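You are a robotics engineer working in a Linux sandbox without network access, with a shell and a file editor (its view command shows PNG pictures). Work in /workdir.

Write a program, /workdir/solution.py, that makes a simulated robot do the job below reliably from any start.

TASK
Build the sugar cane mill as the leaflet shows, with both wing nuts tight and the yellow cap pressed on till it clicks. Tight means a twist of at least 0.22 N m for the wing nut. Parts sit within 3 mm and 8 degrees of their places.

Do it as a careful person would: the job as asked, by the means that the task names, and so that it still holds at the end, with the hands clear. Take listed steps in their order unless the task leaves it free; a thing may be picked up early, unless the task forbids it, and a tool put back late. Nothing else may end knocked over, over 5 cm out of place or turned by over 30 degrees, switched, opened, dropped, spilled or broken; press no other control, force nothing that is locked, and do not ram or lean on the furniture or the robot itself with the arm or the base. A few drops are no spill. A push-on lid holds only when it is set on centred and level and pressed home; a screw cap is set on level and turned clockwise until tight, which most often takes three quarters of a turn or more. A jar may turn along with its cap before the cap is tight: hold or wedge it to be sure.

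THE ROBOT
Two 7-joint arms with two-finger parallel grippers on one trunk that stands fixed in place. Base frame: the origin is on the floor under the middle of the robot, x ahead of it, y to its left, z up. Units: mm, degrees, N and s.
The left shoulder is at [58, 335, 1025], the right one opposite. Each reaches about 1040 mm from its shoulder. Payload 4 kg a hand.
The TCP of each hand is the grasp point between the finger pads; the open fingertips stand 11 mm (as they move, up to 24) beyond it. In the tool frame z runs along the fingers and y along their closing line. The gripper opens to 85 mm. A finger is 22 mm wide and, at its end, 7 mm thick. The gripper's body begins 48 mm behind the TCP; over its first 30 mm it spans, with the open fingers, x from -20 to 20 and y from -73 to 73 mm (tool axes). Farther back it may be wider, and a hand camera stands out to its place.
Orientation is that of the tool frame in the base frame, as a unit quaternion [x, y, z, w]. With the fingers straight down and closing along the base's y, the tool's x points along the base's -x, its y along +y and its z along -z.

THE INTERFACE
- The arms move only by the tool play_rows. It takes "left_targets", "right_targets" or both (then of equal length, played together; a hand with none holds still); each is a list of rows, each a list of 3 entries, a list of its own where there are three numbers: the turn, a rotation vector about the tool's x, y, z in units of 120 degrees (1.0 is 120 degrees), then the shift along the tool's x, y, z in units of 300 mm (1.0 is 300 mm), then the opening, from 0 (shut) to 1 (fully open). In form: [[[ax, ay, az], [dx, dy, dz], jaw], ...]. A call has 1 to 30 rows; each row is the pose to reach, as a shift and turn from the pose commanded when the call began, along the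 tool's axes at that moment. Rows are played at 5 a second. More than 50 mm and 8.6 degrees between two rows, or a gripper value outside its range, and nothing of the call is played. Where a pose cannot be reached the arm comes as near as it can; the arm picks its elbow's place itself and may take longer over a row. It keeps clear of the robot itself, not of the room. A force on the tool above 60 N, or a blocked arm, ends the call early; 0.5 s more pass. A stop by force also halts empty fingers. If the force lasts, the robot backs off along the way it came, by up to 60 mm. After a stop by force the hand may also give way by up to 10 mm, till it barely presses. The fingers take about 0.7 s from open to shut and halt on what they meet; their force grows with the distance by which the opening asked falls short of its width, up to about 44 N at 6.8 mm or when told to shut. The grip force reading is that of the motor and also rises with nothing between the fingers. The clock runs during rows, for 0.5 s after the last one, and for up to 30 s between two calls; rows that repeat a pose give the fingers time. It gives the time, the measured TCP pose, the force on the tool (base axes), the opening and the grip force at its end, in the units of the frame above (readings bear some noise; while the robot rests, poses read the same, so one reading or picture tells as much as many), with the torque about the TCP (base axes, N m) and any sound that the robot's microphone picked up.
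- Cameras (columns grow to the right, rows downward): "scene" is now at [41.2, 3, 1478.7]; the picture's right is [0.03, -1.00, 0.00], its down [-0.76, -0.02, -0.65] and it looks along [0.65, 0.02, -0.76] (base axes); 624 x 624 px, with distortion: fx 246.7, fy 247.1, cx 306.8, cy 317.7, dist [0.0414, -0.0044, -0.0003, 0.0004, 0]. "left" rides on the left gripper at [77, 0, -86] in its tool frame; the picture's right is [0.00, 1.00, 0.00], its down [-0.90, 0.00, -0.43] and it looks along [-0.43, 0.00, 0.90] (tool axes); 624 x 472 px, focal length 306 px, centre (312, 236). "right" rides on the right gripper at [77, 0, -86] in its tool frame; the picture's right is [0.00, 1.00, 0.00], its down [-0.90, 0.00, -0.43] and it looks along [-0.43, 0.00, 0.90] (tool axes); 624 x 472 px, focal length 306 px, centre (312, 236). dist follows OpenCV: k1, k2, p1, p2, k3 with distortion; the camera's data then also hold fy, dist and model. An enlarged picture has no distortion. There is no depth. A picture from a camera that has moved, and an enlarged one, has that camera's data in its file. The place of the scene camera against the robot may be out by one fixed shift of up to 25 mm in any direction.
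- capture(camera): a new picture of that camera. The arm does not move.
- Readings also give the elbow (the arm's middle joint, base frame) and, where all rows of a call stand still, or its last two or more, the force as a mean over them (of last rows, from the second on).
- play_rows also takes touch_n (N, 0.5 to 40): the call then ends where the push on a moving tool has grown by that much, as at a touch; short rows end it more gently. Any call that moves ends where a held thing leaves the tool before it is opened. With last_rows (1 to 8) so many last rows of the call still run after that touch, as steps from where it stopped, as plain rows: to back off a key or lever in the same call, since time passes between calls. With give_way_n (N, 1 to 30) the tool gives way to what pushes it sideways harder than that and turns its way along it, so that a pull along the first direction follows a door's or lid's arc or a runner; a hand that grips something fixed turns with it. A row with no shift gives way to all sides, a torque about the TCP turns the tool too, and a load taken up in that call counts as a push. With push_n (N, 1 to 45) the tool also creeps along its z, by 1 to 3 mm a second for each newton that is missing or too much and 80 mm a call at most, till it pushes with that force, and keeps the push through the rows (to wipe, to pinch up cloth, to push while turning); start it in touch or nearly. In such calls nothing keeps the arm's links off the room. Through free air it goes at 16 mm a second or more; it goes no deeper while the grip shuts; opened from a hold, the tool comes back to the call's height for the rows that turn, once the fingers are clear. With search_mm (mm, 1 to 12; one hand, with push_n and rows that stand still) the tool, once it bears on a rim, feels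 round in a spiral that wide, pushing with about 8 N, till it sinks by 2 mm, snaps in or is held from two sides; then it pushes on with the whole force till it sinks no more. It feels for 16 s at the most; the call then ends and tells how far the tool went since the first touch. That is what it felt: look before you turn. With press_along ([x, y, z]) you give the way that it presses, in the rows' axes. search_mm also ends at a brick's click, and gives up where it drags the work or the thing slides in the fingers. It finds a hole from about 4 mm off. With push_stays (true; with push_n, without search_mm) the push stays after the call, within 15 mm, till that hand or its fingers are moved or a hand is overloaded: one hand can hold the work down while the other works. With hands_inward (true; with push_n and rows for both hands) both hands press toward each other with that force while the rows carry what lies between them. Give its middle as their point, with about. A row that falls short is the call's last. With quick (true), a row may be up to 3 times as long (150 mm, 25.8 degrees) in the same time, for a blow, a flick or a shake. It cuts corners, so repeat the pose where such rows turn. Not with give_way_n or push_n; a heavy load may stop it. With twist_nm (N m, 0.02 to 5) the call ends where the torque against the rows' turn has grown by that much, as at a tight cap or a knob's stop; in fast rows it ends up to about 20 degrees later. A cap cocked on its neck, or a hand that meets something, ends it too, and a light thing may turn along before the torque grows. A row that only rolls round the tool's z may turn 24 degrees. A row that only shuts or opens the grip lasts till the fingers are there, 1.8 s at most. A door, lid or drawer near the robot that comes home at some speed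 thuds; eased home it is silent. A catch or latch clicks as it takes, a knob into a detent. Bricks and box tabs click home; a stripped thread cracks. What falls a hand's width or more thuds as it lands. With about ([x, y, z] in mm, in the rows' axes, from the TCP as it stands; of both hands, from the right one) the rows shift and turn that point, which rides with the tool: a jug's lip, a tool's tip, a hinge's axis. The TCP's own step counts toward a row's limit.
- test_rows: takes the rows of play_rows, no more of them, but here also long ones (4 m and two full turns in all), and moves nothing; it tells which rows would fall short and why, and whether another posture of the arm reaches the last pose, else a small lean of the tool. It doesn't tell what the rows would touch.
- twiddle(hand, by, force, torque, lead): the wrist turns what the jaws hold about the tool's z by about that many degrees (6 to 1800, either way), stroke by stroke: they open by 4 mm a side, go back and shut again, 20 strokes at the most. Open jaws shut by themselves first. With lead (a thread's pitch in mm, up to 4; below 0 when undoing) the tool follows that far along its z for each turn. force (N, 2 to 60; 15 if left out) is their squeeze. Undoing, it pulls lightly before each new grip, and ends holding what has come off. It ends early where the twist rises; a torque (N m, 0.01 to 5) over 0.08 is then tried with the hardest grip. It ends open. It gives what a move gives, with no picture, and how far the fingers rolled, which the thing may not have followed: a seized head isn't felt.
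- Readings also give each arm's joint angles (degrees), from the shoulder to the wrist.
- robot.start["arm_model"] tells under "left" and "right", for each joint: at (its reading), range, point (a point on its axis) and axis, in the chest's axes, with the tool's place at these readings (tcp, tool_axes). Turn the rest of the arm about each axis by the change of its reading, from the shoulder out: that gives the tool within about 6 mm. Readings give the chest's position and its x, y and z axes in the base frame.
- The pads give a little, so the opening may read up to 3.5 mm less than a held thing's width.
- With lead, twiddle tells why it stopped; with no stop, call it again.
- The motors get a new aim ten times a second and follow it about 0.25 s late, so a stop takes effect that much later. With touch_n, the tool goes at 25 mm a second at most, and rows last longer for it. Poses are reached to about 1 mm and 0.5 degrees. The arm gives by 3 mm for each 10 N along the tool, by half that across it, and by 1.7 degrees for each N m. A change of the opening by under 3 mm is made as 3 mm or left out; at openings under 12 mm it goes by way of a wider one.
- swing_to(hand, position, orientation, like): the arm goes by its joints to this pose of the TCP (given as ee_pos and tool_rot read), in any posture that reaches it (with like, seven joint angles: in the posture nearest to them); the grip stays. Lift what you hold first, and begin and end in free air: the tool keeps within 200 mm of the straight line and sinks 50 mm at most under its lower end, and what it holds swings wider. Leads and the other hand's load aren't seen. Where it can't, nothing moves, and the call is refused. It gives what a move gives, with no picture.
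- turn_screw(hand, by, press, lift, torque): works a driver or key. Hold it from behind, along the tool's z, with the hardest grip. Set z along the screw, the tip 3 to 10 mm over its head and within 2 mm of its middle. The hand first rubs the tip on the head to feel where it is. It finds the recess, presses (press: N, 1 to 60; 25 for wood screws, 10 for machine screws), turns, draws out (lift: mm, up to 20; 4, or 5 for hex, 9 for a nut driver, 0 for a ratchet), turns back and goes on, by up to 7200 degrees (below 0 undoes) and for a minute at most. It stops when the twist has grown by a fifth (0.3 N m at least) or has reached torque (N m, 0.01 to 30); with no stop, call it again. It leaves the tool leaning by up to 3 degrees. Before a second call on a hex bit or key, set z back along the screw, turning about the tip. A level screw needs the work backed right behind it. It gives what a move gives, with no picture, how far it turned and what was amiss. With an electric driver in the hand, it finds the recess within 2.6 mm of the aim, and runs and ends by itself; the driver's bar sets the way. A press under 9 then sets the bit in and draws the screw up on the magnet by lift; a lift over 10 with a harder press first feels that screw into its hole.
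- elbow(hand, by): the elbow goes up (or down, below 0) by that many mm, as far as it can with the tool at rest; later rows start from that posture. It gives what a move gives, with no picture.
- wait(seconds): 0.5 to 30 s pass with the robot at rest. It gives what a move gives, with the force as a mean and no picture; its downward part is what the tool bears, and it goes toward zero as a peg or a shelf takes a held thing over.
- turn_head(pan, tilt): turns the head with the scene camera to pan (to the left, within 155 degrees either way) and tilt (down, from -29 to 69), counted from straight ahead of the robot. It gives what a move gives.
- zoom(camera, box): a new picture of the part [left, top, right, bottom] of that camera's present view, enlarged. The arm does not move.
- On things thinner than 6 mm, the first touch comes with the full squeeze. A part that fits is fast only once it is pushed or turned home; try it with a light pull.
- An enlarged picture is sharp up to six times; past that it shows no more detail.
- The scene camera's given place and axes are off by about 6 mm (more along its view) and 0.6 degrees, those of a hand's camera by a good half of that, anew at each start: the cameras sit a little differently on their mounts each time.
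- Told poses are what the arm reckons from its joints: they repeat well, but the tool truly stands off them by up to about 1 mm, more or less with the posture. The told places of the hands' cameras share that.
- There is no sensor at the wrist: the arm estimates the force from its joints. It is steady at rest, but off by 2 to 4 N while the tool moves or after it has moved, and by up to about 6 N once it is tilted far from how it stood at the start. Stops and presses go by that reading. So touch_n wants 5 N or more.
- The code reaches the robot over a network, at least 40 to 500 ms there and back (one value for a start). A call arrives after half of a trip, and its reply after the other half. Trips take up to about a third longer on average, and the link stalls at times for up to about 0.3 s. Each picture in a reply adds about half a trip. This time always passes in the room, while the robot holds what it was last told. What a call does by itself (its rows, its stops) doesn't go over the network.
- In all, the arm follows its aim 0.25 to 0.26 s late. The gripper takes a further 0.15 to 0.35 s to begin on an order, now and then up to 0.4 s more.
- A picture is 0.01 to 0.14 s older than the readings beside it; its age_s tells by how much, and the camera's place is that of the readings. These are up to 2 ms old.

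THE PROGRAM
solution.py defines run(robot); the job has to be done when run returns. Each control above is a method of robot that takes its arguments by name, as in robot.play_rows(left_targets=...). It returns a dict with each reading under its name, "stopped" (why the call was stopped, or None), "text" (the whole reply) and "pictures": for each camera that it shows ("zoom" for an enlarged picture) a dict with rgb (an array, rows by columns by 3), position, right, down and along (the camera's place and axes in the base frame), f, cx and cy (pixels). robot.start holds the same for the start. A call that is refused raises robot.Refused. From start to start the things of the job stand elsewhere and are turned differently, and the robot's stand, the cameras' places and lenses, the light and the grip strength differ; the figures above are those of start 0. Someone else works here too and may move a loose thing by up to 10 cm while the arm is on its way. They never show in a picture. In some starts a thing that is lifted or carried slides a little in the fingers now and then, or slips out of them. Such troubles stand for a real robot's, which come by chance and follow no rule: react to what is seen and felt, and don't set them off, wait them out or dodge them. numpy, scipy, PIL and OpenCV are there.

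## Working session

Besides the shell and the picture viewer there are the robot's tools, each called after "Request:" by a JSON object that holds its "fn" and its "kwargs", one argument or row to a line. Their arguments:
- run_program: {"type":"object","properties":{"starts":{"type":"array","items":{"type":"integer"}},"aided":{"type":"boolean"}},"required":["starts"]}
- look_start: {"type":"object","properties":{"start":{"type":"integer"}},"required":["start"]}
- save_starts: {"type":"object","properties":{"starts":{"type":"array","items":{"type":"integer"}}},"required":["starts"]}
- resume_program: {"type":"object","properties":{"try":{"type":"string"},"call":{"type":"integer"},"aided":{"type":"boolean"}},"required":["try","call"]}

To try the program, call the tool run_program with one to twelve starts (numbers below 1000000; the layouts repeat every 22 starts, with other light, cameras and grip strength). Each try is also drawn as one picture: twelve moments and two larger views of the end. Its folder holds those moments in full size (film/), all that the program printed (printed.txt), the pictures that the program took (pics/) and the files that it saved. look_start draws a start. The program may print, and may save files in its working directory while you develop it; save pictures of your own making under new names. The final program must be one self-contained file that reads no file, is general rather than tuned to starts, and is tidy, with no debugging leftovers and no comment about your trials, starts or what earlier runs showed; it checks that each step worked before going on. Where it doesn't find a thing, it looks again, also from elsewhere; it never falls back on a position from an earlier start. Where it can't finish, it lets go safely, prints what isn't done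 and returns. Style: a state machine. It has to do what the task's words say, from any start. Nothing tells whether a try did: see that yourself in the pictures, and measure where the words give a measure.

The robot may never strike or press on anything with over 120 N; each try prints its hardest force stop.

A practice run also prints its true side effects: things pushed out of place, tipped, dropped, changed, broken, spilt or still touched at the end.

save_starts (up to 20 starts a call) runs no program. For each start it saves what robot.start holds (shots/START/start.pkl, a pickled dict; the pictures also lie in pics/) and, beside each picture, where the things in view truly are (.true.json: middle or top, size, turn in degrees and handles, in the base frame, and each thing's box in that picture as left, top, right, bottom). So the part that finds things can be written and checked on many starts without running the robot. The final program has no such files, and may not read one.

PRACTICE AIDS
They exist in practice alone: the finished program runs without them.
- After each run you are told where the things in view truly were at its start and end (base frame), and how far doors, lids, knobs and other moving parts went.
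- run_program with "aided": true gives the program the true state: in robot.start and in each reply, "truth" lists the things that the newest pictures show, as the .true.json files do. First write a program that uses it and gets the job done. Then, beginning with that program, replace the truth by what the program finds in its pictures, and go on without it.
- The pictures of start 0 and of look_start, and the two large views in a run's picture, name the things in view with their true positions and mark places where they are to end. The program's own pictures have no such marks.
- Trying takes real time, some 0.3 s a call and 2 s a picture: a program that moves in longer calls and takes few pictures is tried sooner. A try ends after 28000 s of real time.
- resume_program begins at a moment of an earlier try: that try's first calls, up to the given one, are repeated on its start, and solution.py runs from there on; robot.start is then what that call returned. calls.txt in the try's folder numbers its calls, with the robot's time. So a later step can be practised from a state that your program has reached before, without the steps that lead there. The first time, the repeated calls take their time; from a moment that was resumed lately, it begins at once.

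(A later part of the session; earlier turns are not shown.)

```bash
cd /workdir && cat src/c_vision.py src/d_colour.py
```

```text
# ------------------------------------------------------------------ pictures and edge fits

class View:
    """A picture with its camera.  `mount` corrects the told place of the camera, in the camera's frame."""

    def __init__(self, picture, mount=np.eye(4)):
        self.rgb = np.ascontiguousarray(picture["rgb"], np.uint8)
        axes = np.array([picture["right"], picture["down"], picture["along"]], float).T
        self.told = pose(picture["position"], Rotation.from_matrix(axes).as_matrix())
        self.pose = self.told @ mount
        self.focal = np.array([picture["f"], picture.get("fy", picture["f"])], float)
        self.centre = np.array([picture["cx"], picture["cy"]], float) - 0.5
        self.distortion = None if picture.get("dist") is None else np.array(picture["dist"], float)
        self.size = np.array(self.rgb.shape[1::-1])
        self.log = np.log(self.rgb.astype(np.float32) + 24)
        self.blockers, self.tool = [], None
        self._maps = None

    @property
    def pixels(self):
        return np.stack(np.meshgrid(*map(np.arange, self.size)), -1)

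    @property
    def eye(self):
        return self.pose[:3, 3]

    def project(self, points):
        local = (np.asarray(points, float) - self.eye) @ self.pose[:3, :3]
        xy = local[..., :2] / np.maximum(local[..., 2:], 1.0)
        if self.distortion is not None:
            r2 = np.minimum(np.sum(xy ** 2, -1, keepdims=True), 4.0)
            xy = xy * (1 + self.distortion[0] * r2 + self.distortion[1] * r2 ** 2)
        return xy * self.focal + self.centre

    def ground(self, pixels, z):
        """Where the rays of these pixels meet the level z."""
        xy = straight = (np.asarray(pixels, float) - self.centre) / self.focal
        if self.distortion is not None:
            for _ in range(6):
                r2 = np.sum(xy ** 2, -1, keepdims=True)
                xy = straight / (1 + self.distortion[0] * r2 + self.distortion[1] * r2 ** 2)
        rays = np.concatenate([xy, np.ones_like(xy[..., :1])], -1) @ self.pose[:3, :3].T
        return self.eye + rays * (z - self.eye[2]) / np.minimum(rays[..., 2:], -1e-3)

    def shows(self, pixels, border=3):
        return np.all((pixels >= border) & (pixels <= self.size - 1 - border), -1)

    def scale(self, point):
        """Pixels per mm at that point."""
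        return self.focal[0] / max((point - self.eye) @ self.pose[:3, 2], 1.0)

    def unhidden(self, points, others=()):
        free = np.ones(len(points), bool)
        for shape, place in list(self.blockers) + list(others):
            back = inv(place)
            eye, local = apply(back, self.eye), apply(back, points)
            for solid in shape.solids:
                free[free] = solid.chord(eye, local[free], 0.4) < 1.2
        return free

    def edges(self, shape, place, others=(), most=900):
        """The visible edge points of a placed shape, in the shape's frame."""
        points, tangents = shape.edges_from(apply(inv(place), self.eye))
        keep = np.flatnonzero(self.shows(self.project(apply(place, points))))
        keep = keep[self.unhidden(apply(place, points[keep]), others)]
        if len(keep) > most:
            keep = keep[np.linspace(0, len(keep) - 1, most).astype(int)]
        return points[keep], tangents[keep]

    def noise(self):
        return self.edge_maps()[1]

    def edge_maps(self):
        """For a weak and a strong threshold and for 8 directions: the distance to the nearest edge."""
        if self._maps is None:
            smooth = cv2.GaussianBlur(self.log, (0, 0), 1.0)
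            gx = cv2.Sobel(smooth, cv2.CV_32F, 1, 0, scale=1 / 8)
            gy = cv2.Sobel(smooth, cv2.CV_32F, 0, 1, scale=1 / 8)
            xx, xy, yy = (gx * gx).mean(2), (gx * gy).mean(2), (gy * gy).mean(2)
            angle = 0.5 * np.arctan2(2 * xy, xx - yy)
            strength = np.sqrt(0.5 * (xx + yy + np.hypot(xx - yy, 2 * xy)))
            floor = max(float(np.percentile(strength, 35)), 0.0025)
            gain = 100 * np.minimum(strength / floor, 300)
            thin = cv2.Canny((gain * np.cos(angle)).astype(np.int16), (gain * np.sin(angle)).astype(np.int16),
                             300, 300, L2gradient=True) > 0
            maps = np.empty((2, 8) + thin.shape, np.float32)
            for way in range(8):
                aligned = thin & (np.abs(wrap(np.degrees(angle) - 22.5 * way, 180)) < 22.5)
                for level, least in enumerate((3, 9)):
                    gaps = np.uint8(~(aligned & (strength > least * floor)))
                    maps[level, way] = cv2.distanceTransform(gaps, cv2.DIST_L2, 3)
            self._maps = maps, floor
        return self._maps

    def normals(self, points, tangents):
        pixels = self.project(points)
        along = self.project(points + 0.1 * tangents) - pixels
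        along /= np.maximum(np.linalg.norm(along, axis=-1, keepdims=True), 1e-9)
        return pixels, along[..., ::-1] * [1, -1]

    def steps_across(self, pixels, normals, reach):
        """The edges on each normal within `reach` pixels: their offsets, and weights from 0 to 1."""
        span = np.arange(-reach - 3, reach + 4, dtype=np.float32)
        profile = 0
        for side in (-1.5, 0.0, 1.5):
            middle = pixels + side * normals[:, ::-1] * [1, -1]
            grid = (middle[:, None] + span[None, :, None] * normals[:, None]).astype(np.float32)
            profile = profile + cv2.remap(self.log, grid, None, cv2.INTER_CUBIC, borderMode=cv2.BORDER_REPLICATE)
        slope = np.sqrt(np.mean(gaussian_filter1d(profile / 3, 0.9, axis=1, order=1) ** 2, 2))
        left, mid, right = slope[:, 2:-4], slope[:, 3:-3], slope[:, 4:-2]
        offsets = span[3:-3] + np.clip(0.5 * (right - left) / np.maximum(2 * mid - left - right, 1e-9), -1, 1)
        weights = mid ** 2 / (mid ** 2 + (3.5 * self.noise()) ** 2)
        return offsets, np.where((mid > left) & (mid >= right), weights, 0)


class Fit:
    """A fitted pose; `score` is the share of the model's visible edges that the pictures bear out."""

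    def __init__(self, place, score, count):
        self.pose, self.score, self.count = place, score, count

    @property
    def evidence(self):
        """Ranks different shapes: edges that are there count for a fit, and missing ones against it."""
        return (self.score - 0.45) * self.count


def moved(place, frame, twist):
    return frame @ from_twist(twist) @ inv(frame) @ place


def search(views, shape, place, spread, frame=None, others=(), keep=1):
    """A wide search round `place`: `spread` bounds the six shifts and turns in `frame`.  Gives the best poses."""
    frame = pose(place[:3, 3]) if frame is None else frame
    spread = np.array(spread, float)
    data = []
    for view in views:
        points, tangents = view.edges(shape, place, others, 260)
        if len(points):
            local = inv(frame) @ place
            data.append((view, apply(local, points), tangents @ local[:3, :3].T, view.scale(frame[:3, 3])))
    if not data:
        return [place]

    def scores(twists, blur):
        spin = frame[:3, :3] @ Rotation.from_rotvec(twists[:, 3:], degrees=True).as_matrix()
        total = 0
        for view, points, tangents, scale in data:
            world = points @ spin.transpose(0, 2, 1) + apply(frame, twists[:, :3])[:, None]
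            pixels, normals = view.normals(world, tangents @ spin.transpose(0, 2, 1))
            way = np.rint(np.arctan2(normals[..., 1], normals[..., 0]) * 8 / np.pi).astype(int) % 8
            u, v = np.moveaxis(np.clip(np.rint(pixels).astype(int), 0, view.size - 1), -1, 0)
            gaps = view.edge_maps()[0][:, way, v, u] / max(blur * scale, 1.0)
            total = total + np.sum(np.mean(1 / (1 + gaps ** 2), 0) * view.shows(pixels, 0), 1)
        return total

    random = np.random.default_rng(0)
    radius = np.median(np.linalg.norm(data[0][1], axis=1))
    per_mm = np.r_[np.ones(3), np.full(3, 57.3 / radius)]
    twists = random.uniform(-1, 1, (2500, 6)) * spread
    twists[0] = 0
    blur = np.clip(np.max(spread / per_mm) / 5, 0.5, 3.0)
    for _ in range(5):
        seeds = []
        for twist in twists[np.argsort(-scores(twists, blur))[:200]]:
            if len(seeds) < 10 and all(np.max(np.abs(twist - seed) / per_mm) > 0.7 * blur for seed in seeds):
                seeds.append(twist)
        jitter = random.normal(size=(len(seeds), 60, 6)) * np.minimum(0.7 * blur * per_mm, spread / 2)
        jitter[:, 0] = 0
        twists = np.clip((np.array(seeds)[:, None] + jitter).reshape(-1, 6), -spread, spread)
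        blur = max(0.65 * blur, 0.25)
    return [moved(place, frame, seed) for seed in seeds[:keep]]


def refine(views, shape, place, sigma, frame=None, others=(), prior=None, reach=0.8):
    """Pulls the shape's edges onto the nearest edges of the pictures; `sigma` ties it to the pose `prior`."""
    prior = place if prior is None else prior
    frame = pose(prior[:3, 3]) if frame is None else frame
    stiffness = np.diag(1 / np.maximum(sigma, 1e-3) ** 2)
    twist = to_twist(inv(frame) @ place @ inv(prior) @ frame)
    support = np.zeros(0)
    for width in (reach, reach / 2, reach / 4, 0.0):
        place = moved(prior, frame, twist)
        found = []
        for view in views:
            points, tangents = view.edges(shape, place, others)
            if len(points) < 5:
                continue
            pixels, normals = view.normals(apply(place, points), tangents @ place[:3, :3].T)
            scale = view.scale(apply(place, points).mean(0))
            blur = max(width * scale, 0.1 * scale, 0.8)
            offsets, weights = view.steps_across(pixels, normals, int(3 * blur) + 2)
            slopes = np.stack([
                np.sum((view.project(apply(moved(prior, frame, twist + 0.01 * d), points)) - pixels) * normals, 1) / 0.01
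                for d in np.eye(6)], 1)
            found.append((offsets, weights, slopes, blur, scale))
        if not found:
            return Fit(place, 0.0, 0)
        step = np.zeros(6)
        for _ in range(5):
            lhs, rhs, support = stiffness.copy(), -stiffness @ twist, []
            for offsets, weights, slopes, blur, scale in found:
                miss = offsets - (slopes @ step)[:, None]
                likely = weights * np.exp(-0.5 * (miss / blur) ** 2)
                best = np.arange(len(miss)), likely.argmax(1)
                trust = likely[best] * min(1.0, 40 / len(miss)) / (0.5 * blur) ** 2
                lhs += slopes.T @ (slopes * trust[:, None])
                rhs += slopes.T @ (trust * offsets[best])
                support.append((weights * np.exp(-0.5 * (miss / max(1.2, 0.2 * scale)) ** 2)).max(1))
            step = np.linalg.solve(lhs, rhs)
        twist, support = twist + step, np.concatenate(support)
    return Fit(moved(prior, frame, twist), float(support.mean()), len(support))


def locate(views, shape, place, spread, frame=None, others=()):
    """The pose within about `spread` of `place` that fits the pictures best."""
    frame = pose(place[:3, 3]) if frame is None else frame
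    seeds = search(views, shape, place, spread, frame, others, keep=3)
    fits = [refine(views, shape, seed, spread, frame, others, place) for seed in seeds]
    return max(fits, key=lambda fit: fit.score)


# ------------------------------------------------------------------ colours and outlines

COLOURS = ("green", "red", "black", "wood", "brass")
PLAIN = len(COLOURS) + 1
UNSEEN = 0.45


def ramp(value, low, high):
    return np.clip((value - low) / (high - low), 0, 1)


def colour_maps(view, background):
    """For each colour, how much each pixel has it; the `background` pixels are mostly the neutral table."""
    light = np.log(cv2.GaussianBlur(view.rgb.astype(np.float32), (0, 0), 0.7) + 6)
    neutral = np.median(light[background if background.sum() > 500 else np.ones_like(background)], 0)
    red, green, blue = np.moveaxis(light - neutral, -1, 0)
    warm, yellow = red - green, green - blue
    maps = {"green": ramp(-warm, 0.1, 0.24) * ramp(yellow, -0.08, 0.0),
            "red": ramp(warm, 0.3, 0.55) * ramp(warm - 2.5 * yellow, 0.1, 0.35),
            "brass": ramp(yellow, 0.22, 0.42) * ramp(yellow - 1.5 * warm, -0.02, 0.16) * ramp(warm, -0.1, -0.02),
            "black": ramp(-red, 0.4, 0.75) * ramp(-yellow, -0.1, -0.03) * ramp(-np.abs(warm), -0.22, -0.14)}
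    maps["wood"] = ramp(warm, 0.1, 0.21) * ramp(yellow, 0.04, 0.12) * (1 - maps["brass"]) * (1 - maps["red"])
    return {colour: np.float32(values) for colour, values in maps.items()}


def paint(view, shape, place, canvas=None, origin=0):
    """Draws a placed shape, each body with the number of its colour."""
    canvas = np.zeros(view.size[::-1], np.uint8) if canvas is None else canvas
    bodies = [(apply(place, solid.points), solid.colour) for solid in shape.solids]
    for points, colour in sorted(bodies, key=lambda body: -np.linalg.norm(body[0].mean(0) - view.eye)):
        if np.max((points - view.eye) @ view.pose[:3, 2]) > 10:
            outline = cv2.convexHull(np.int32(16 * np.clip(view.project(points) - origin, -8000, 8000)))
            cv2.fillConvexPoly(canvas, outline, COLOURS.index(colour) + 1 if colour else PLAIN, shift=4)
    return canvas


def widened(mask, pixels):
    size = 2 * max(1, int(round(pixels))) + 1
    return cv2.dilate(np.uint8(mask), cv2.getStructuringElement(cv2.MORPH_ELLIPSE, (size, size))) > 0


def window(image, low, high):
    """A part of a colour map, which may reach over its border."""
    size = tuple(int(n) for n in high - low)
    return cv2.warpAffine(image, np.c_[np.eye(2), -low], size, flags=cv2.INTER_NEAREST, borderValue=UNSEEN)


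def slide(view, maps, kind, place, reach):
    """Slides the kind's coloured outline over the maps by up to `reach` mm: the best match (0 to 1) and its pose."""
    middle = apply(place, kind.middle)
    scale = view.scale(middle)
    pixels = view.project(apply(place, kind.hull.points))
    fringe, steps = max(2.0, 3 * scale), int(reach * scale) + 1
    low, high = np.int32(pixels.min(0) - fringe - 2), np.int32(pixels.max(0) + fringe + 3)
    if np.max(high - low) > 3 * view.size[0]:
        return 0.0, place
    labels = paint(view, kind.shape, place, np.zeros((high - low)[::-1], np.uint8), low)
    response, total = 0.0, 0.0
    for number, colour in enumerate(COLOURS, 1):
        inside = labels == number
        if inside.any():
            outside = widened(inside, fringe) & ~inside
            template = inside / inside.sum() - 0.8 * outside / outside.sum()
            part = window(maps[colour], low - steps, high + steps)
            response = response + np.sqrt(inside.sum()) * cv2.matchTemplate(part, np.float32(template), cv2.TM_CCORR)
            total += np.sqrt(inside.sum())
    if not total:
        return 0.0, place
    _, best, _, at = cv2.minMaxLoc(response)
    there = view.ground(view.project(middle) + np.array(at) - steps, middle[2])
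    return best / total, pose(there - middle) @ place


def spun(kind, place, angle):
    """The pose turned about the vertical through the thing's middle."""
    return swivel(place, apply(place, kind.middle), angle)


def match(view, maps, kind, rest, pixel, level, reach):
    """The best matches of a kind that rests so on that level, near a pixel: one for each way round that it may lie."""
    middle = apply(rest, kind.middle)
    place = pose(view.ground(pixel, level + middle[2]) - middle) @ rest
    upright = abs(rest[2, 2]) > 0.99
    period = kind.outline if upright else 360
    step = min(30.0, 900 / kind.radius, period / 3 or 1)

    def best_of(place, angles, reach):
        return max((slide(view, maps, kind, spun(kind, place, angle), reach) for angle in angles), key=lambda m: m[0])

    best = best_of(place, np.arange(0, period or 1, step), reach)
    while period and best[0] > 0.2 and step * kind.radius > 100:
        step /= 2
        best = best_of(best[1], (-step, 0, step), 8)
    others = [180] if not upright else np.arange(period, kind.period, period) if period else []
    return [best] + [best_of(best[1], [angle], reach) for angle in others]


def blobs(view, values, level, least):
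    """The patches of a colour map with at least that area in square mm: their middle pixels and areas, largest first."""
    _, _, stats, middles = cv2.connectedComponentsWithStats(np.uint8(values > 0.5))
    found = [(pixel, area / view.scale(view.ground(pixel, level)) ** 2)
             for pixel, area in zip(middles[1:], stats[1:, cv2.CC_STAT_AREA]) if area >= 12]
    return sorted((blob for blob in found if blob[1] >= least), key=lambda blob: -blob[1])
```

```bash
cd /workdir && cat src/e_motion.py src/f_bench.py
```

```text
# ------------------------------------------------------------------ arms and cameras

UPPER_ARM, FOREARM, WRIST_TO_TCP = 420.8, 314.3, 309.5


class Trouble(Exception):
    """A step did not work."""


class Dropped(Trouble):
    """The held part has left the fingers."""


def eased(a, b, step):
    """Rows from pose a to pose b that speed up to `step` mm a row and slow down again."""
    distance, angle = apart(a, b)
    length = max(distance, 6.0 * angle)
    for count in itertools.count(1):
        strides = np.minimum(step, 9.0 * np.minimum(np.arange(count) + 1, count - np.arange(count)))
        if strides.sum() >= length:
            return [between(a, b, share) for share in np.cumsum(strides) / strides.sum()]


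def zoom_box(view, points):
    """The box, in the picture's proportions, that holds these points."""
    pixels = np.clip(view.project(points), 0, view.size)
    share = np.clip(np.max(np.ptp(pixels, axis=0) / view.size), 1 / 6, 1)
    low = np.clip((pixels.min(0) + pixels.max(0) - share * view.size) / 2, 0, (1 - share) * view.size)
    return [float(edge) for edge in np.r_[low, low + share * view.size].round(2)]


class Arm:
    """One arm with its gripper and camera.  `readings` is the newest reply, shared by both arms;
    `pose` is the tool's commanded pose, from which the next rows count."""

    def __init__(self, robot, side, readings):
        self.robot, self.side, self.readings = robot, side, readings
        self.sign = 1 if side == "left" else -1
        self.shoulder = np.array(readings["chest position"]) + [60.0, 329.3 * self.sign, 0.0]
        self.frame = View(readings["pictures"][side])
        self.mount, self.pose = np.eye(4), self.measured
        self.asked = FULL_OPENING
        self.parked = False

    def read(self, name):
        return np.array(self.readings[f"{self.side}_{name}"], float)

    @property
    def measured(self):
        return pose(self.read("ee_pos"), Rotation.from_quat(self.read("tool_rot")).as_matrix())

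    @property
    def opening(self):
        return float(self.read("grip_width"))

    def call(self, name, **arguments):
        try:
            reply = getattr(self.robot, name)(**arguments)
        except self.robot.Refused as refusal:
            raise Trouble(f"{name} was refused: {refusal}") from None
        self.readings.update(reply)
        return reply

    # Kinematics, with the elbow as high as it goes.

    def posture(self, tool):
        """The seven joint angles for a tool pose, and the distance from shoulder to wrist."""
        x, y, z = tool[:3, 3] - WRIST_TO_TCP * tool[:3, 2] - self.shoulder
        span = math.hypot(x, y, z)
        bend = math.acos(min(1, max(-1, (span ** 2 - UPPER_ARM ** 2 - FOREARM ** 2) / (2 * UPPER_ARM * FOREARM))))
        lift = math.acos(z / span) - math.atan2(FOREARM * math.sin(bend), UPPER_ARM + FOREARM * math.cos(bend))
        pan, lift, bend = math.degrees(math.atan2(y, x)), math.degrees(lift), math.degrees(bend)
        m = (turn("z", pan) @ turn("y", lift + bend))[:3, :3].T @ tool[:3, :3]
        twist, flex, roll = np.degrees([math.atan2(m[1, 2], m[0, 2]), math.acos(min(1, max(-1, m[2, 2]))),
                                        math.atan2(-m[2, 1], m[2, 0])])
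        return np.array([-self.sign * pan, lift, 0, bend, self.sign * twist, flex, self.sign * roll]), span

    def strain(self, tool):
        """How awkward a tool pose is: 0 when easy, infinite when out of reach."""
        joints, span = self.posture(tool)
        twist, flex, roll = np.abs(joints[4:])
        if not (275 < span < 729 and 9 < flex < 112 and twist < 110 and roll < 165 and joints[1] > 10):
            return np.inf
        return ((max(span - 675, 0) / 28) ** 2 + (max(350 - span, 0) / 50) ** 2 + (max(30 - flex, 0) / 14) ** 2
                + (max(flex - 95, 0) / 12) ** 2 + (max(20 - joints[1], 0) / 7) ** 2 + (twist / 80) ** 2 + (roll / 125) ** 4)

    def heading(self, tool):
        """The tool's turn about the vertical, counted so that the wrist need not pass its stop."""
        outward = bearing(tool[:3, 3] - self.shoulder)
        return outward + wrap(yaw_of(tool @ turn("x", 180)) - outward)

    def blend(self, a, b, share):
        """A pose on the way from a to b, which leads round the shoulder and never nearer to it."""
        def polar(tool):
            x, y, z = tool[:3, 3] - self.shoulder
            return np.array([np.hypot(x, y), bearing((x, y)), z, self.heading(tool)])

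        first, last = polar(a), polar(b)
        radius, pan, z, heading = first + share * (last - first)
        lean = between(turn("z", -first[3]) @ a, turn("z", -last[3]) @ b, share)
        return pose(self.shoulder + apply(turn("z", pan), [radius, 0, z]), (turn("z", heading) @ lean)[:3, :3])

    # Moves.

    def play(self, poses, opening=None, **options):
        """Plays these tool poses as rows.  Gives the last reply."""
        self.parked = False
        self.asked = self.asked if opening is None else float(np.clip(opening, 0, FULL_OPENING))
        for first in range(0, len(poses), 30):
            batch = poses[first:first + 30]
            twists = [to_twist(inv(self.pose) @ tool) for tool in batch]
            rows = [[(t[3:] / 120).tolist(), (t[:3] / 300).tolist(), self.asked / FULL_OPENING] for t in twists]
            reply = self.call("play_rows", **{f"{self.side}_targets": rows}, **options)
            self.pose = self.measured if reply["stopped"] else batch[-1]
            if "left the tool" in (reply["stopped"] or ""):
                raise Dropped(reply["stopped"])
            if reply["stopped"]:
                break
        return reply

    def run(self, poses, opening=None):
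        """Plays rows through free air, where the measured pose is a noisy check on the commanded one."""
        reply = self.play(poses, opening)
        distance, angle = apart(self.pose, self.measured)
        self.pose = between(self.pose, self.measured, 0.25 if distance < 2.0 and angle < 1.5 else 1.0)
        if reply["stopped"] or distance > 15:
            raise Trouble(f"the {self.side} arm did not get there: {reply['stopped']}")

    def glide(self, *goals, opening=None, step=36.0):
        stops = (self.pose,) + goals
        self.run([row for a, b in zip(stops, stops[1:]) for row in eased(a, b, step)], opening)

    def feel(self, goal, force, step=4.0):
        """Moves slowly until the push on the tool has grown by that force; tells whether it did."""
        start = self.pose
        distance, angle = apart(start, goal)
        count = int(max(distance / step, angle / 3)) + 1
        return bool(self.play([between(start, goal, (k + 1) / count) for k in range(count)], touch_n=force)["stopped"])

    def jaws(self, opening):
        self.play([self.pose], opening)

    def swing(self, tool):
        self.call("swing_to", hand=self.side, position=tool[:3, 3].tolist(), like=self.posture(tool)[0].tolist(),
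                  orientation=Rotation.from_matrix(tool[:3, :3]).as_quat().tolist())
        self.pose = self.measured

    def raise_elbow(self):
        """Brings the elbow back up, and so away from the wall and the other arm."""
        highest = self.shoulder[2] + UPPER_ARM * np.cos(np.radians(self.posture(self.pose)[0][1]))
        sag = highest - self.read("elbow")[2]
        if sag > 16:
            self.call("elbow", hand=self.side, by=float(sag))
            self.pose = self.measured

    # The hand's camera.

    def bodies(self):
        """What this arm hides from other cameras."""
        tool, links = self.pose, Shape(1.0)
        joints = self.shoulder, self.read("elbow"), apply(tool, [0, 0, -WRIST_TO_TCP])
        for a, b in zip(joints, joints[1:]):
            links.block(np.vstack([end + corners(-55, 55, -55, 55, -55, 55) for end in (a, b)]))
        return [(links, np.eye(4)), (WRIST, tool), (finger_shape(round(self.opening)), tool)]

    def look(self, points=None):
        """A picture of the whole view, or enlarged round these points.  Its `tool` is the hand's pose in it."""
        if points is None:
            picture = self.call("capture", camera=self.side)["pictures"][self.side]
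        else:
            self.frame.pose = self.pose @ CAMERA_MOUNT @ self.mount
            picture = self.call("zoom", camera=self.side, box=zoom_box(self.frame, points))["pictures"]["zoom"]
        view = View(picture, self.mount)
        view.tool = view.told @ inv(CAMERA_MOUNT)
        view.blockers = [(finger_shape(round(self.opening)), view.tool), (PALM, view.tool)]
        return view

    def calibrate(self):
        """Finds from the finger pads how the camera sits on the hand."""
        for opening in (40.0, 55.0, 30.0):
            self.jaws(opening)
            half, tip = self.opening / 2 + 16, fingertip(self.opening)
            view = self.look(apply(self.pose, corners(-13, 13, -half, half, tip - 43, tip + 9)))
            view.pose, view.blockers = CAMERA_MOUNT, []
            fit = locate([view], pad_shape(self.opening), np.eye(4), [8, 8, 10, 0.8, 0.8, 0.8], CAMERA_MOUNT)
            if fit.score > 0.72:
                self.mount = inv(fit.pose @ CAMERA_MOUNT) @ CAMERA_MOUNT
                return
        raise Trouble(f"the {self.side} camera does not show its fingers clearly")


class Head:
    """The scene camera."""

    def __init__(self, arms, readings):
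        self.arms, self.mount = arms, np.eye(4)
        self.frame = View(readings["pictures"]["scene"])

    def face(self, pan, tilt):
        self.arms[0].call("turn_head", pan=float(pan), tilt=float(tilt))
        self.frame = self.look()

    def look(self, points=None):
        if points is None:
            picture = self.arms[0].call("capture", camera="scene")["pictures"]["scene"]
        else:
            self.frame.pose = self.frame.told @ self.mount
            picture = self.arms[0].call("zoom", camera="scene", box=zoom_box(self.frame, points))["pictures"]["zoom"]
        view = View(picture, self.mount)
        view.blockers = [body for arm in self.arms for body in arm.bodies()]
        return view


# ------------------------------------------------------------------ free space

BENCH = rectangle(-210, 480, -596, 596)
ROOM = (corners(-800, 700, -900, -592, 0, 3000), corners(440, 700, -900, 1100, 0, 3000),
        corners(-210, 440, 620, 1100, 0, 60), corners(130, 440, 700, 1100, 0, 280))


class Relief:
    """How high things stand at each spot round the mill."""

    CORNER, EXTENT = np.array([-800.0, -900.0]), np.array([1500, 2000])

    def __init__(self, mill, bodies):
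        self.back, self.maps = inv(mill), {}
        self.bodies = sorted([apply(self.back, body) for body in bodies] + list(ROOM), key=lambda p: p[:, 2].max())

    def heights(self, margin):
        """The size of a cell, and the map with everything widened by the margin."""
        if margin not in self.maps:
            cell = max(1.0, margin / 4)
            heights = np.full(np.int32(self.EXTENT[::-1] / cell), -DECK, np.float32)
            for points in self.bodies:
                outline = cv2.convexHull(np.int32(16 * (points[:, :2] - self.CORNER) / cell))
                cv2.fillConvexPoly(heights, outline, float(points[:, 2].max()), shift=4)
            size = 2 * int(margin / cell) + 1
            self.maps[margin] = cell, cv2.dilate(heights, cv2.getStructuringElement(cv2.MORPH_ELLIPSE, (size, size)))
        return self.maps[margin]

    def rise(self, tool, skin, margin=18):
        """How far the skin, in the tool's frame, has to go up to be free; below 0 if it is free already."""
        cell, heights = self.heights(margin)
        points = apply(self.back @ tool, skin)
        column, row = np.clip(np.rint((points[:, :2] - self.CORNER) / cell).astype(int), 0, np.array(heights.shape[::-1]) - 1).T
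        return float(np.max(heights[row, column] - points[:, 2]))


def route(arm, relief, skin, start, goal, headroom=16.0):
    """The stops of a way up, over what stands between, and above the goal; None if the arm has no such way."""
    distance = np.linalg.norm((goal - start)[:2, 3])
    swing = max(abs(arm.heading(goal) - arm.heading(start)), apart(start, goal)[1])
    shares = np.linspace(0, 1, int(max(distance / 12, swing / 4)) + 2)
    tools = [arm.blend(start, goal, share) for share in shares]
    rises = np.array([max(relief.rise(tool, skin) + headroom, 0) for tool in tools])
    if rises.max() > 400:
        return None
    for i, j in itertools.combinations(range(len(shares)), 2):
        rises[i:j + 1] = np.maximum(rises[i:j + 1], np.linspace(rises[i], rises[j], j - i + 1))
    stops = [shift(z=rise) @ tool for tool, rise in zip(tools, rises)]
    return stops if all(np.isfinite(arm.strain(tool)) for tool in stops[int(rises[0] < 5):]) else None


def paced(stops, step):
    """Rows along a chain of close stops, which speed up and slow down at its ends."""
    gaps = [max(distance, 6.0 * angle, 1e-6) for distance, angle in map(apart, stops, stops[1:])]
    marks = np.r_[0, np.cumsum(gaps)]
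    rows = []
    for row in eased(np.eye(4), shift(marks[-1]), step):
        k = min(np.searchsorted(marks, row[0, 3], "right"), len(gaps)) - 1
        rows.append(between(stops[k], stops[k + 1], (row[0, 3] - marks[k]) / gaps[k]))
    return rows


# ------------------------------------------------------------------ what stands on the bench

ROLLERS = (LONG_ROLLER, SHORT_ROLLER)
PARTS = (BUSH, LONG_ROLLER, SHORT_ROLLER, GUIDE, BEAM, NUT, GEAR, CRANK, CAP)


class Thing:
    """A thing at its last seen pose; `seat` is its place in the mill once it is mounted."""

    def __init__(self, kind, place):
        self.kind, self.pose, self.seat = kind, place, None

    @property
    def middle(self):
        return apply(self.pose, self.kind.middle)

    @property
    def body(self):
        return self.kind.shape, self.pose


class Bench:
    """The mill's base, the leaflet, and the things that have been found so far."""

    def __init__(self, mill):
        self.mill, self.fixtures, self.things = mill, [], []

    @property
    def level(self):
        return self.mill[2, 3] - DECK

    def loose(self, kind=None):
        return [thing for thing in self.things if thing.seat is None and kind in (None, thing.kind)]

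    def missing(self):
        return [kind for kind in PARTS + (HOLDER,) if sum(thing.kind is kind for thing in self.things) < kind.count]

    def bodies(self, *without):
        return [(BASE.shape, self.mill)] + self.fixtures + [thing.body for thing in self.things if thing not in without]

    def mounted(self):
        return [thing for thing in self.things if thing.seat]

    def part_at(self, y, *kinds):
        return next(thing for thing in self.mounted() if thing.kind in kinds and thing.seat.y == y)

    def site(self, seat):
        """What stands round a seat, as one shape in the seat's frame."""
        shape, back = Shape(1.0), inv(self.mill @ seat.pose)
        for part, place in [(BASE.shape, self.mill)] + [thing.body for thing in self.mounted()]:
            shape.include(part, back @ place, seat.span)
        return shape

    def holds(self, points, margin=0.0):
        local = apply(inv(self.mill), points)[..., :2]
        return np.all((local > BENCH.min(0) + margin) & (local < BENCH.max(0) - margin), -1)

    def maps(self, view, bodies):
        """The colour maps of the bench, without these bodies."""
        covered = np.zeros(view.size[::-1], np.uint8)
        for shape, place in list(bodies) + view.blockers:
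            paint(view, shape, place, covered)
        covered = widened(covered, 2.5 * view.scale(view.ground(view.size / 2, self.level)))
        table = self.holds(view.ground(view.pixels, self.level))
        unseen = covered | ~(table | self.holds(view.ground(view.pixels, self.level + 40)))
        return {colour: np.where(unseen, np.float32(UNSEEN), values)
                for colour, values in colour_maps(view, table & ~covered).items()}

    def share_seen(self, view, thing):
        points = apply(thing.pose, thing.kind.skin[::1 + len(thing.kind.skin) // 80])
        return np.mean(view.shows(view.project(points)) & view.unhidden(points, self.bodies(thing)))

    def relief(self, *without, roaming=0):
        """The relief without these things; `roaming` allows for loose ones having strayed that far, and for missing ones."""
        solids = [apply(place, solid.points) for shape, place in self.bodies(*without) for solid in shape.solids]
        for thing in self.loose() if roaming else ():
            if thing not in without:
                points = apply(thing.pose, thing.kind.hull.points)
                solids.append(np.vstack([points + step for step in at_height(circle(roaming, 8), 0)]))
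        for kind in self.missing() if roaming else ():
            solids.append(apply(self.mill, at_height(BENCH, kind.height - DECK)))
        return Relief(self.mill, solids)

    def fit(self, view, kind, place, others, reach):
        """Fits a thing that keeps resting as it does."""
        swing = 2 + 60 * reach / kind.radius
        if kind.outline != kind.period and not kind.outline and place[2, 2] > 0.99:
            swing = kind.period / 2
        return locate([view], kind.shape, place, [reach, reach, 0.0, 0.0, 0.0, swing], pose(apply(place, kind.middle)), others)

    def identify(self, view, maps, pixel, kinds, others, best=60.0):
        """Which of these kinds, in which pose, makes the patch of colour at this pixel; None if none beats `best`."""
        guesses = [(score + 0.1 * (rest[2, 2] > 0.99), kind, place) for kind in kinds for rest in kind.rests
                   for score, place in match(view, maps, kind, rest, pixel, self.level, 0.6 * kind.radius)]
        guesses.sort(key=lambda guess: -guess[0])
        found = None
        for score, kind, place in guesses[:6]:
            if score > max(0.4, guesses[0][0] - 0.25) and self.holds(apply(place, kind.middle)):
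                fit = self.fit(view, kind, place, others, 3.0)
                evidence = fit.evidence * (1.25 if place[2, 2] > 0.99 else 1.0)
                if fit.score > 0.66 and evidence > best:
                    best, found = evidence, Thing(kind, fit.pose)
        return found

    def confirm(self, view, maps, thing):
        """Whether a thing is still where it was; its pose is brought up to date."""
        colour, place = slide(view, maps, thing.kind, thing.pose, 10)
        fit = self.fit(view, thing.kind, place if colour > 0.6 else thing.pose, self.bodies(thing), 3 if colour > 0.6 else 8)
        if fit.score > 0.62:
            thing.pose = fit.pose
        return fit.score > 0.62 or colour > 0.7

    def scan(self, view):
        """Checks the loose things in view, forgets those that have gone, and looks for the missing ones."""
        maps = self.maps(view, self.bodies(*self.loose()))
        for thing in self.loose():
            if self.share_seen(view, thing) > 0.6 and not self.confirm(view, maps, thing):
                self.things.remove(thing)
        for colour in COLOURS:
            tried = []
            while kinds := [kind for kind in self.missing() if kind.colour == colour]:
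                maps = self.maps(view, self.bodies())
                least = min(kind.patch for kind in kinds)
                for pixel, _ in blobs(view, maps[colour], self.level + 15, least)[:8]:
                    if all(np.linalg.norm(pixel - other) > 6 for other in tried):
                        tried.append(pixel)
                        if thing := self.identify(view, maps, pixel, kinds, self.bodies()):
                            self.things.append(thing)
                            break
                else:
                    break
        for holder in self.loose(HOLDER) if GUIDE in self.missing() else ():
            fit = self.fit(view, GUIDE, holder.pose @ HOLDER_SLOT, self.bodies(), 3.0)
            if fit.score > 0.62 and fit.evidence > 40:
                self.things.append(Thing(GUIDE, fit.pose))

    def inspect(self, view, thing):
        """Takes a close look at what a thing is and how it lies.  Gives it, or what it turned out to be; None if unclear."""
        others = self.bodies(thing)
        fit = self.fit(view, thing.kind, thing.pose, others, 2.0)
        alike = [kind for kind in PARTS if kind.colour == thing.kind.colour]
        best = max(fit.evidence * (1.3 if thing.pose[2, 2] > 0.99 else 1.05), 60.0)
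        other = self.identify(view, self.maps(view, others), view.project(thing.middle), alike, others, best)
        if other:
            self.things[self.things.index(thing)] = other
            return other
        thing.pose = fit.pose
        return thing if fit.score > 0.55 else None
```

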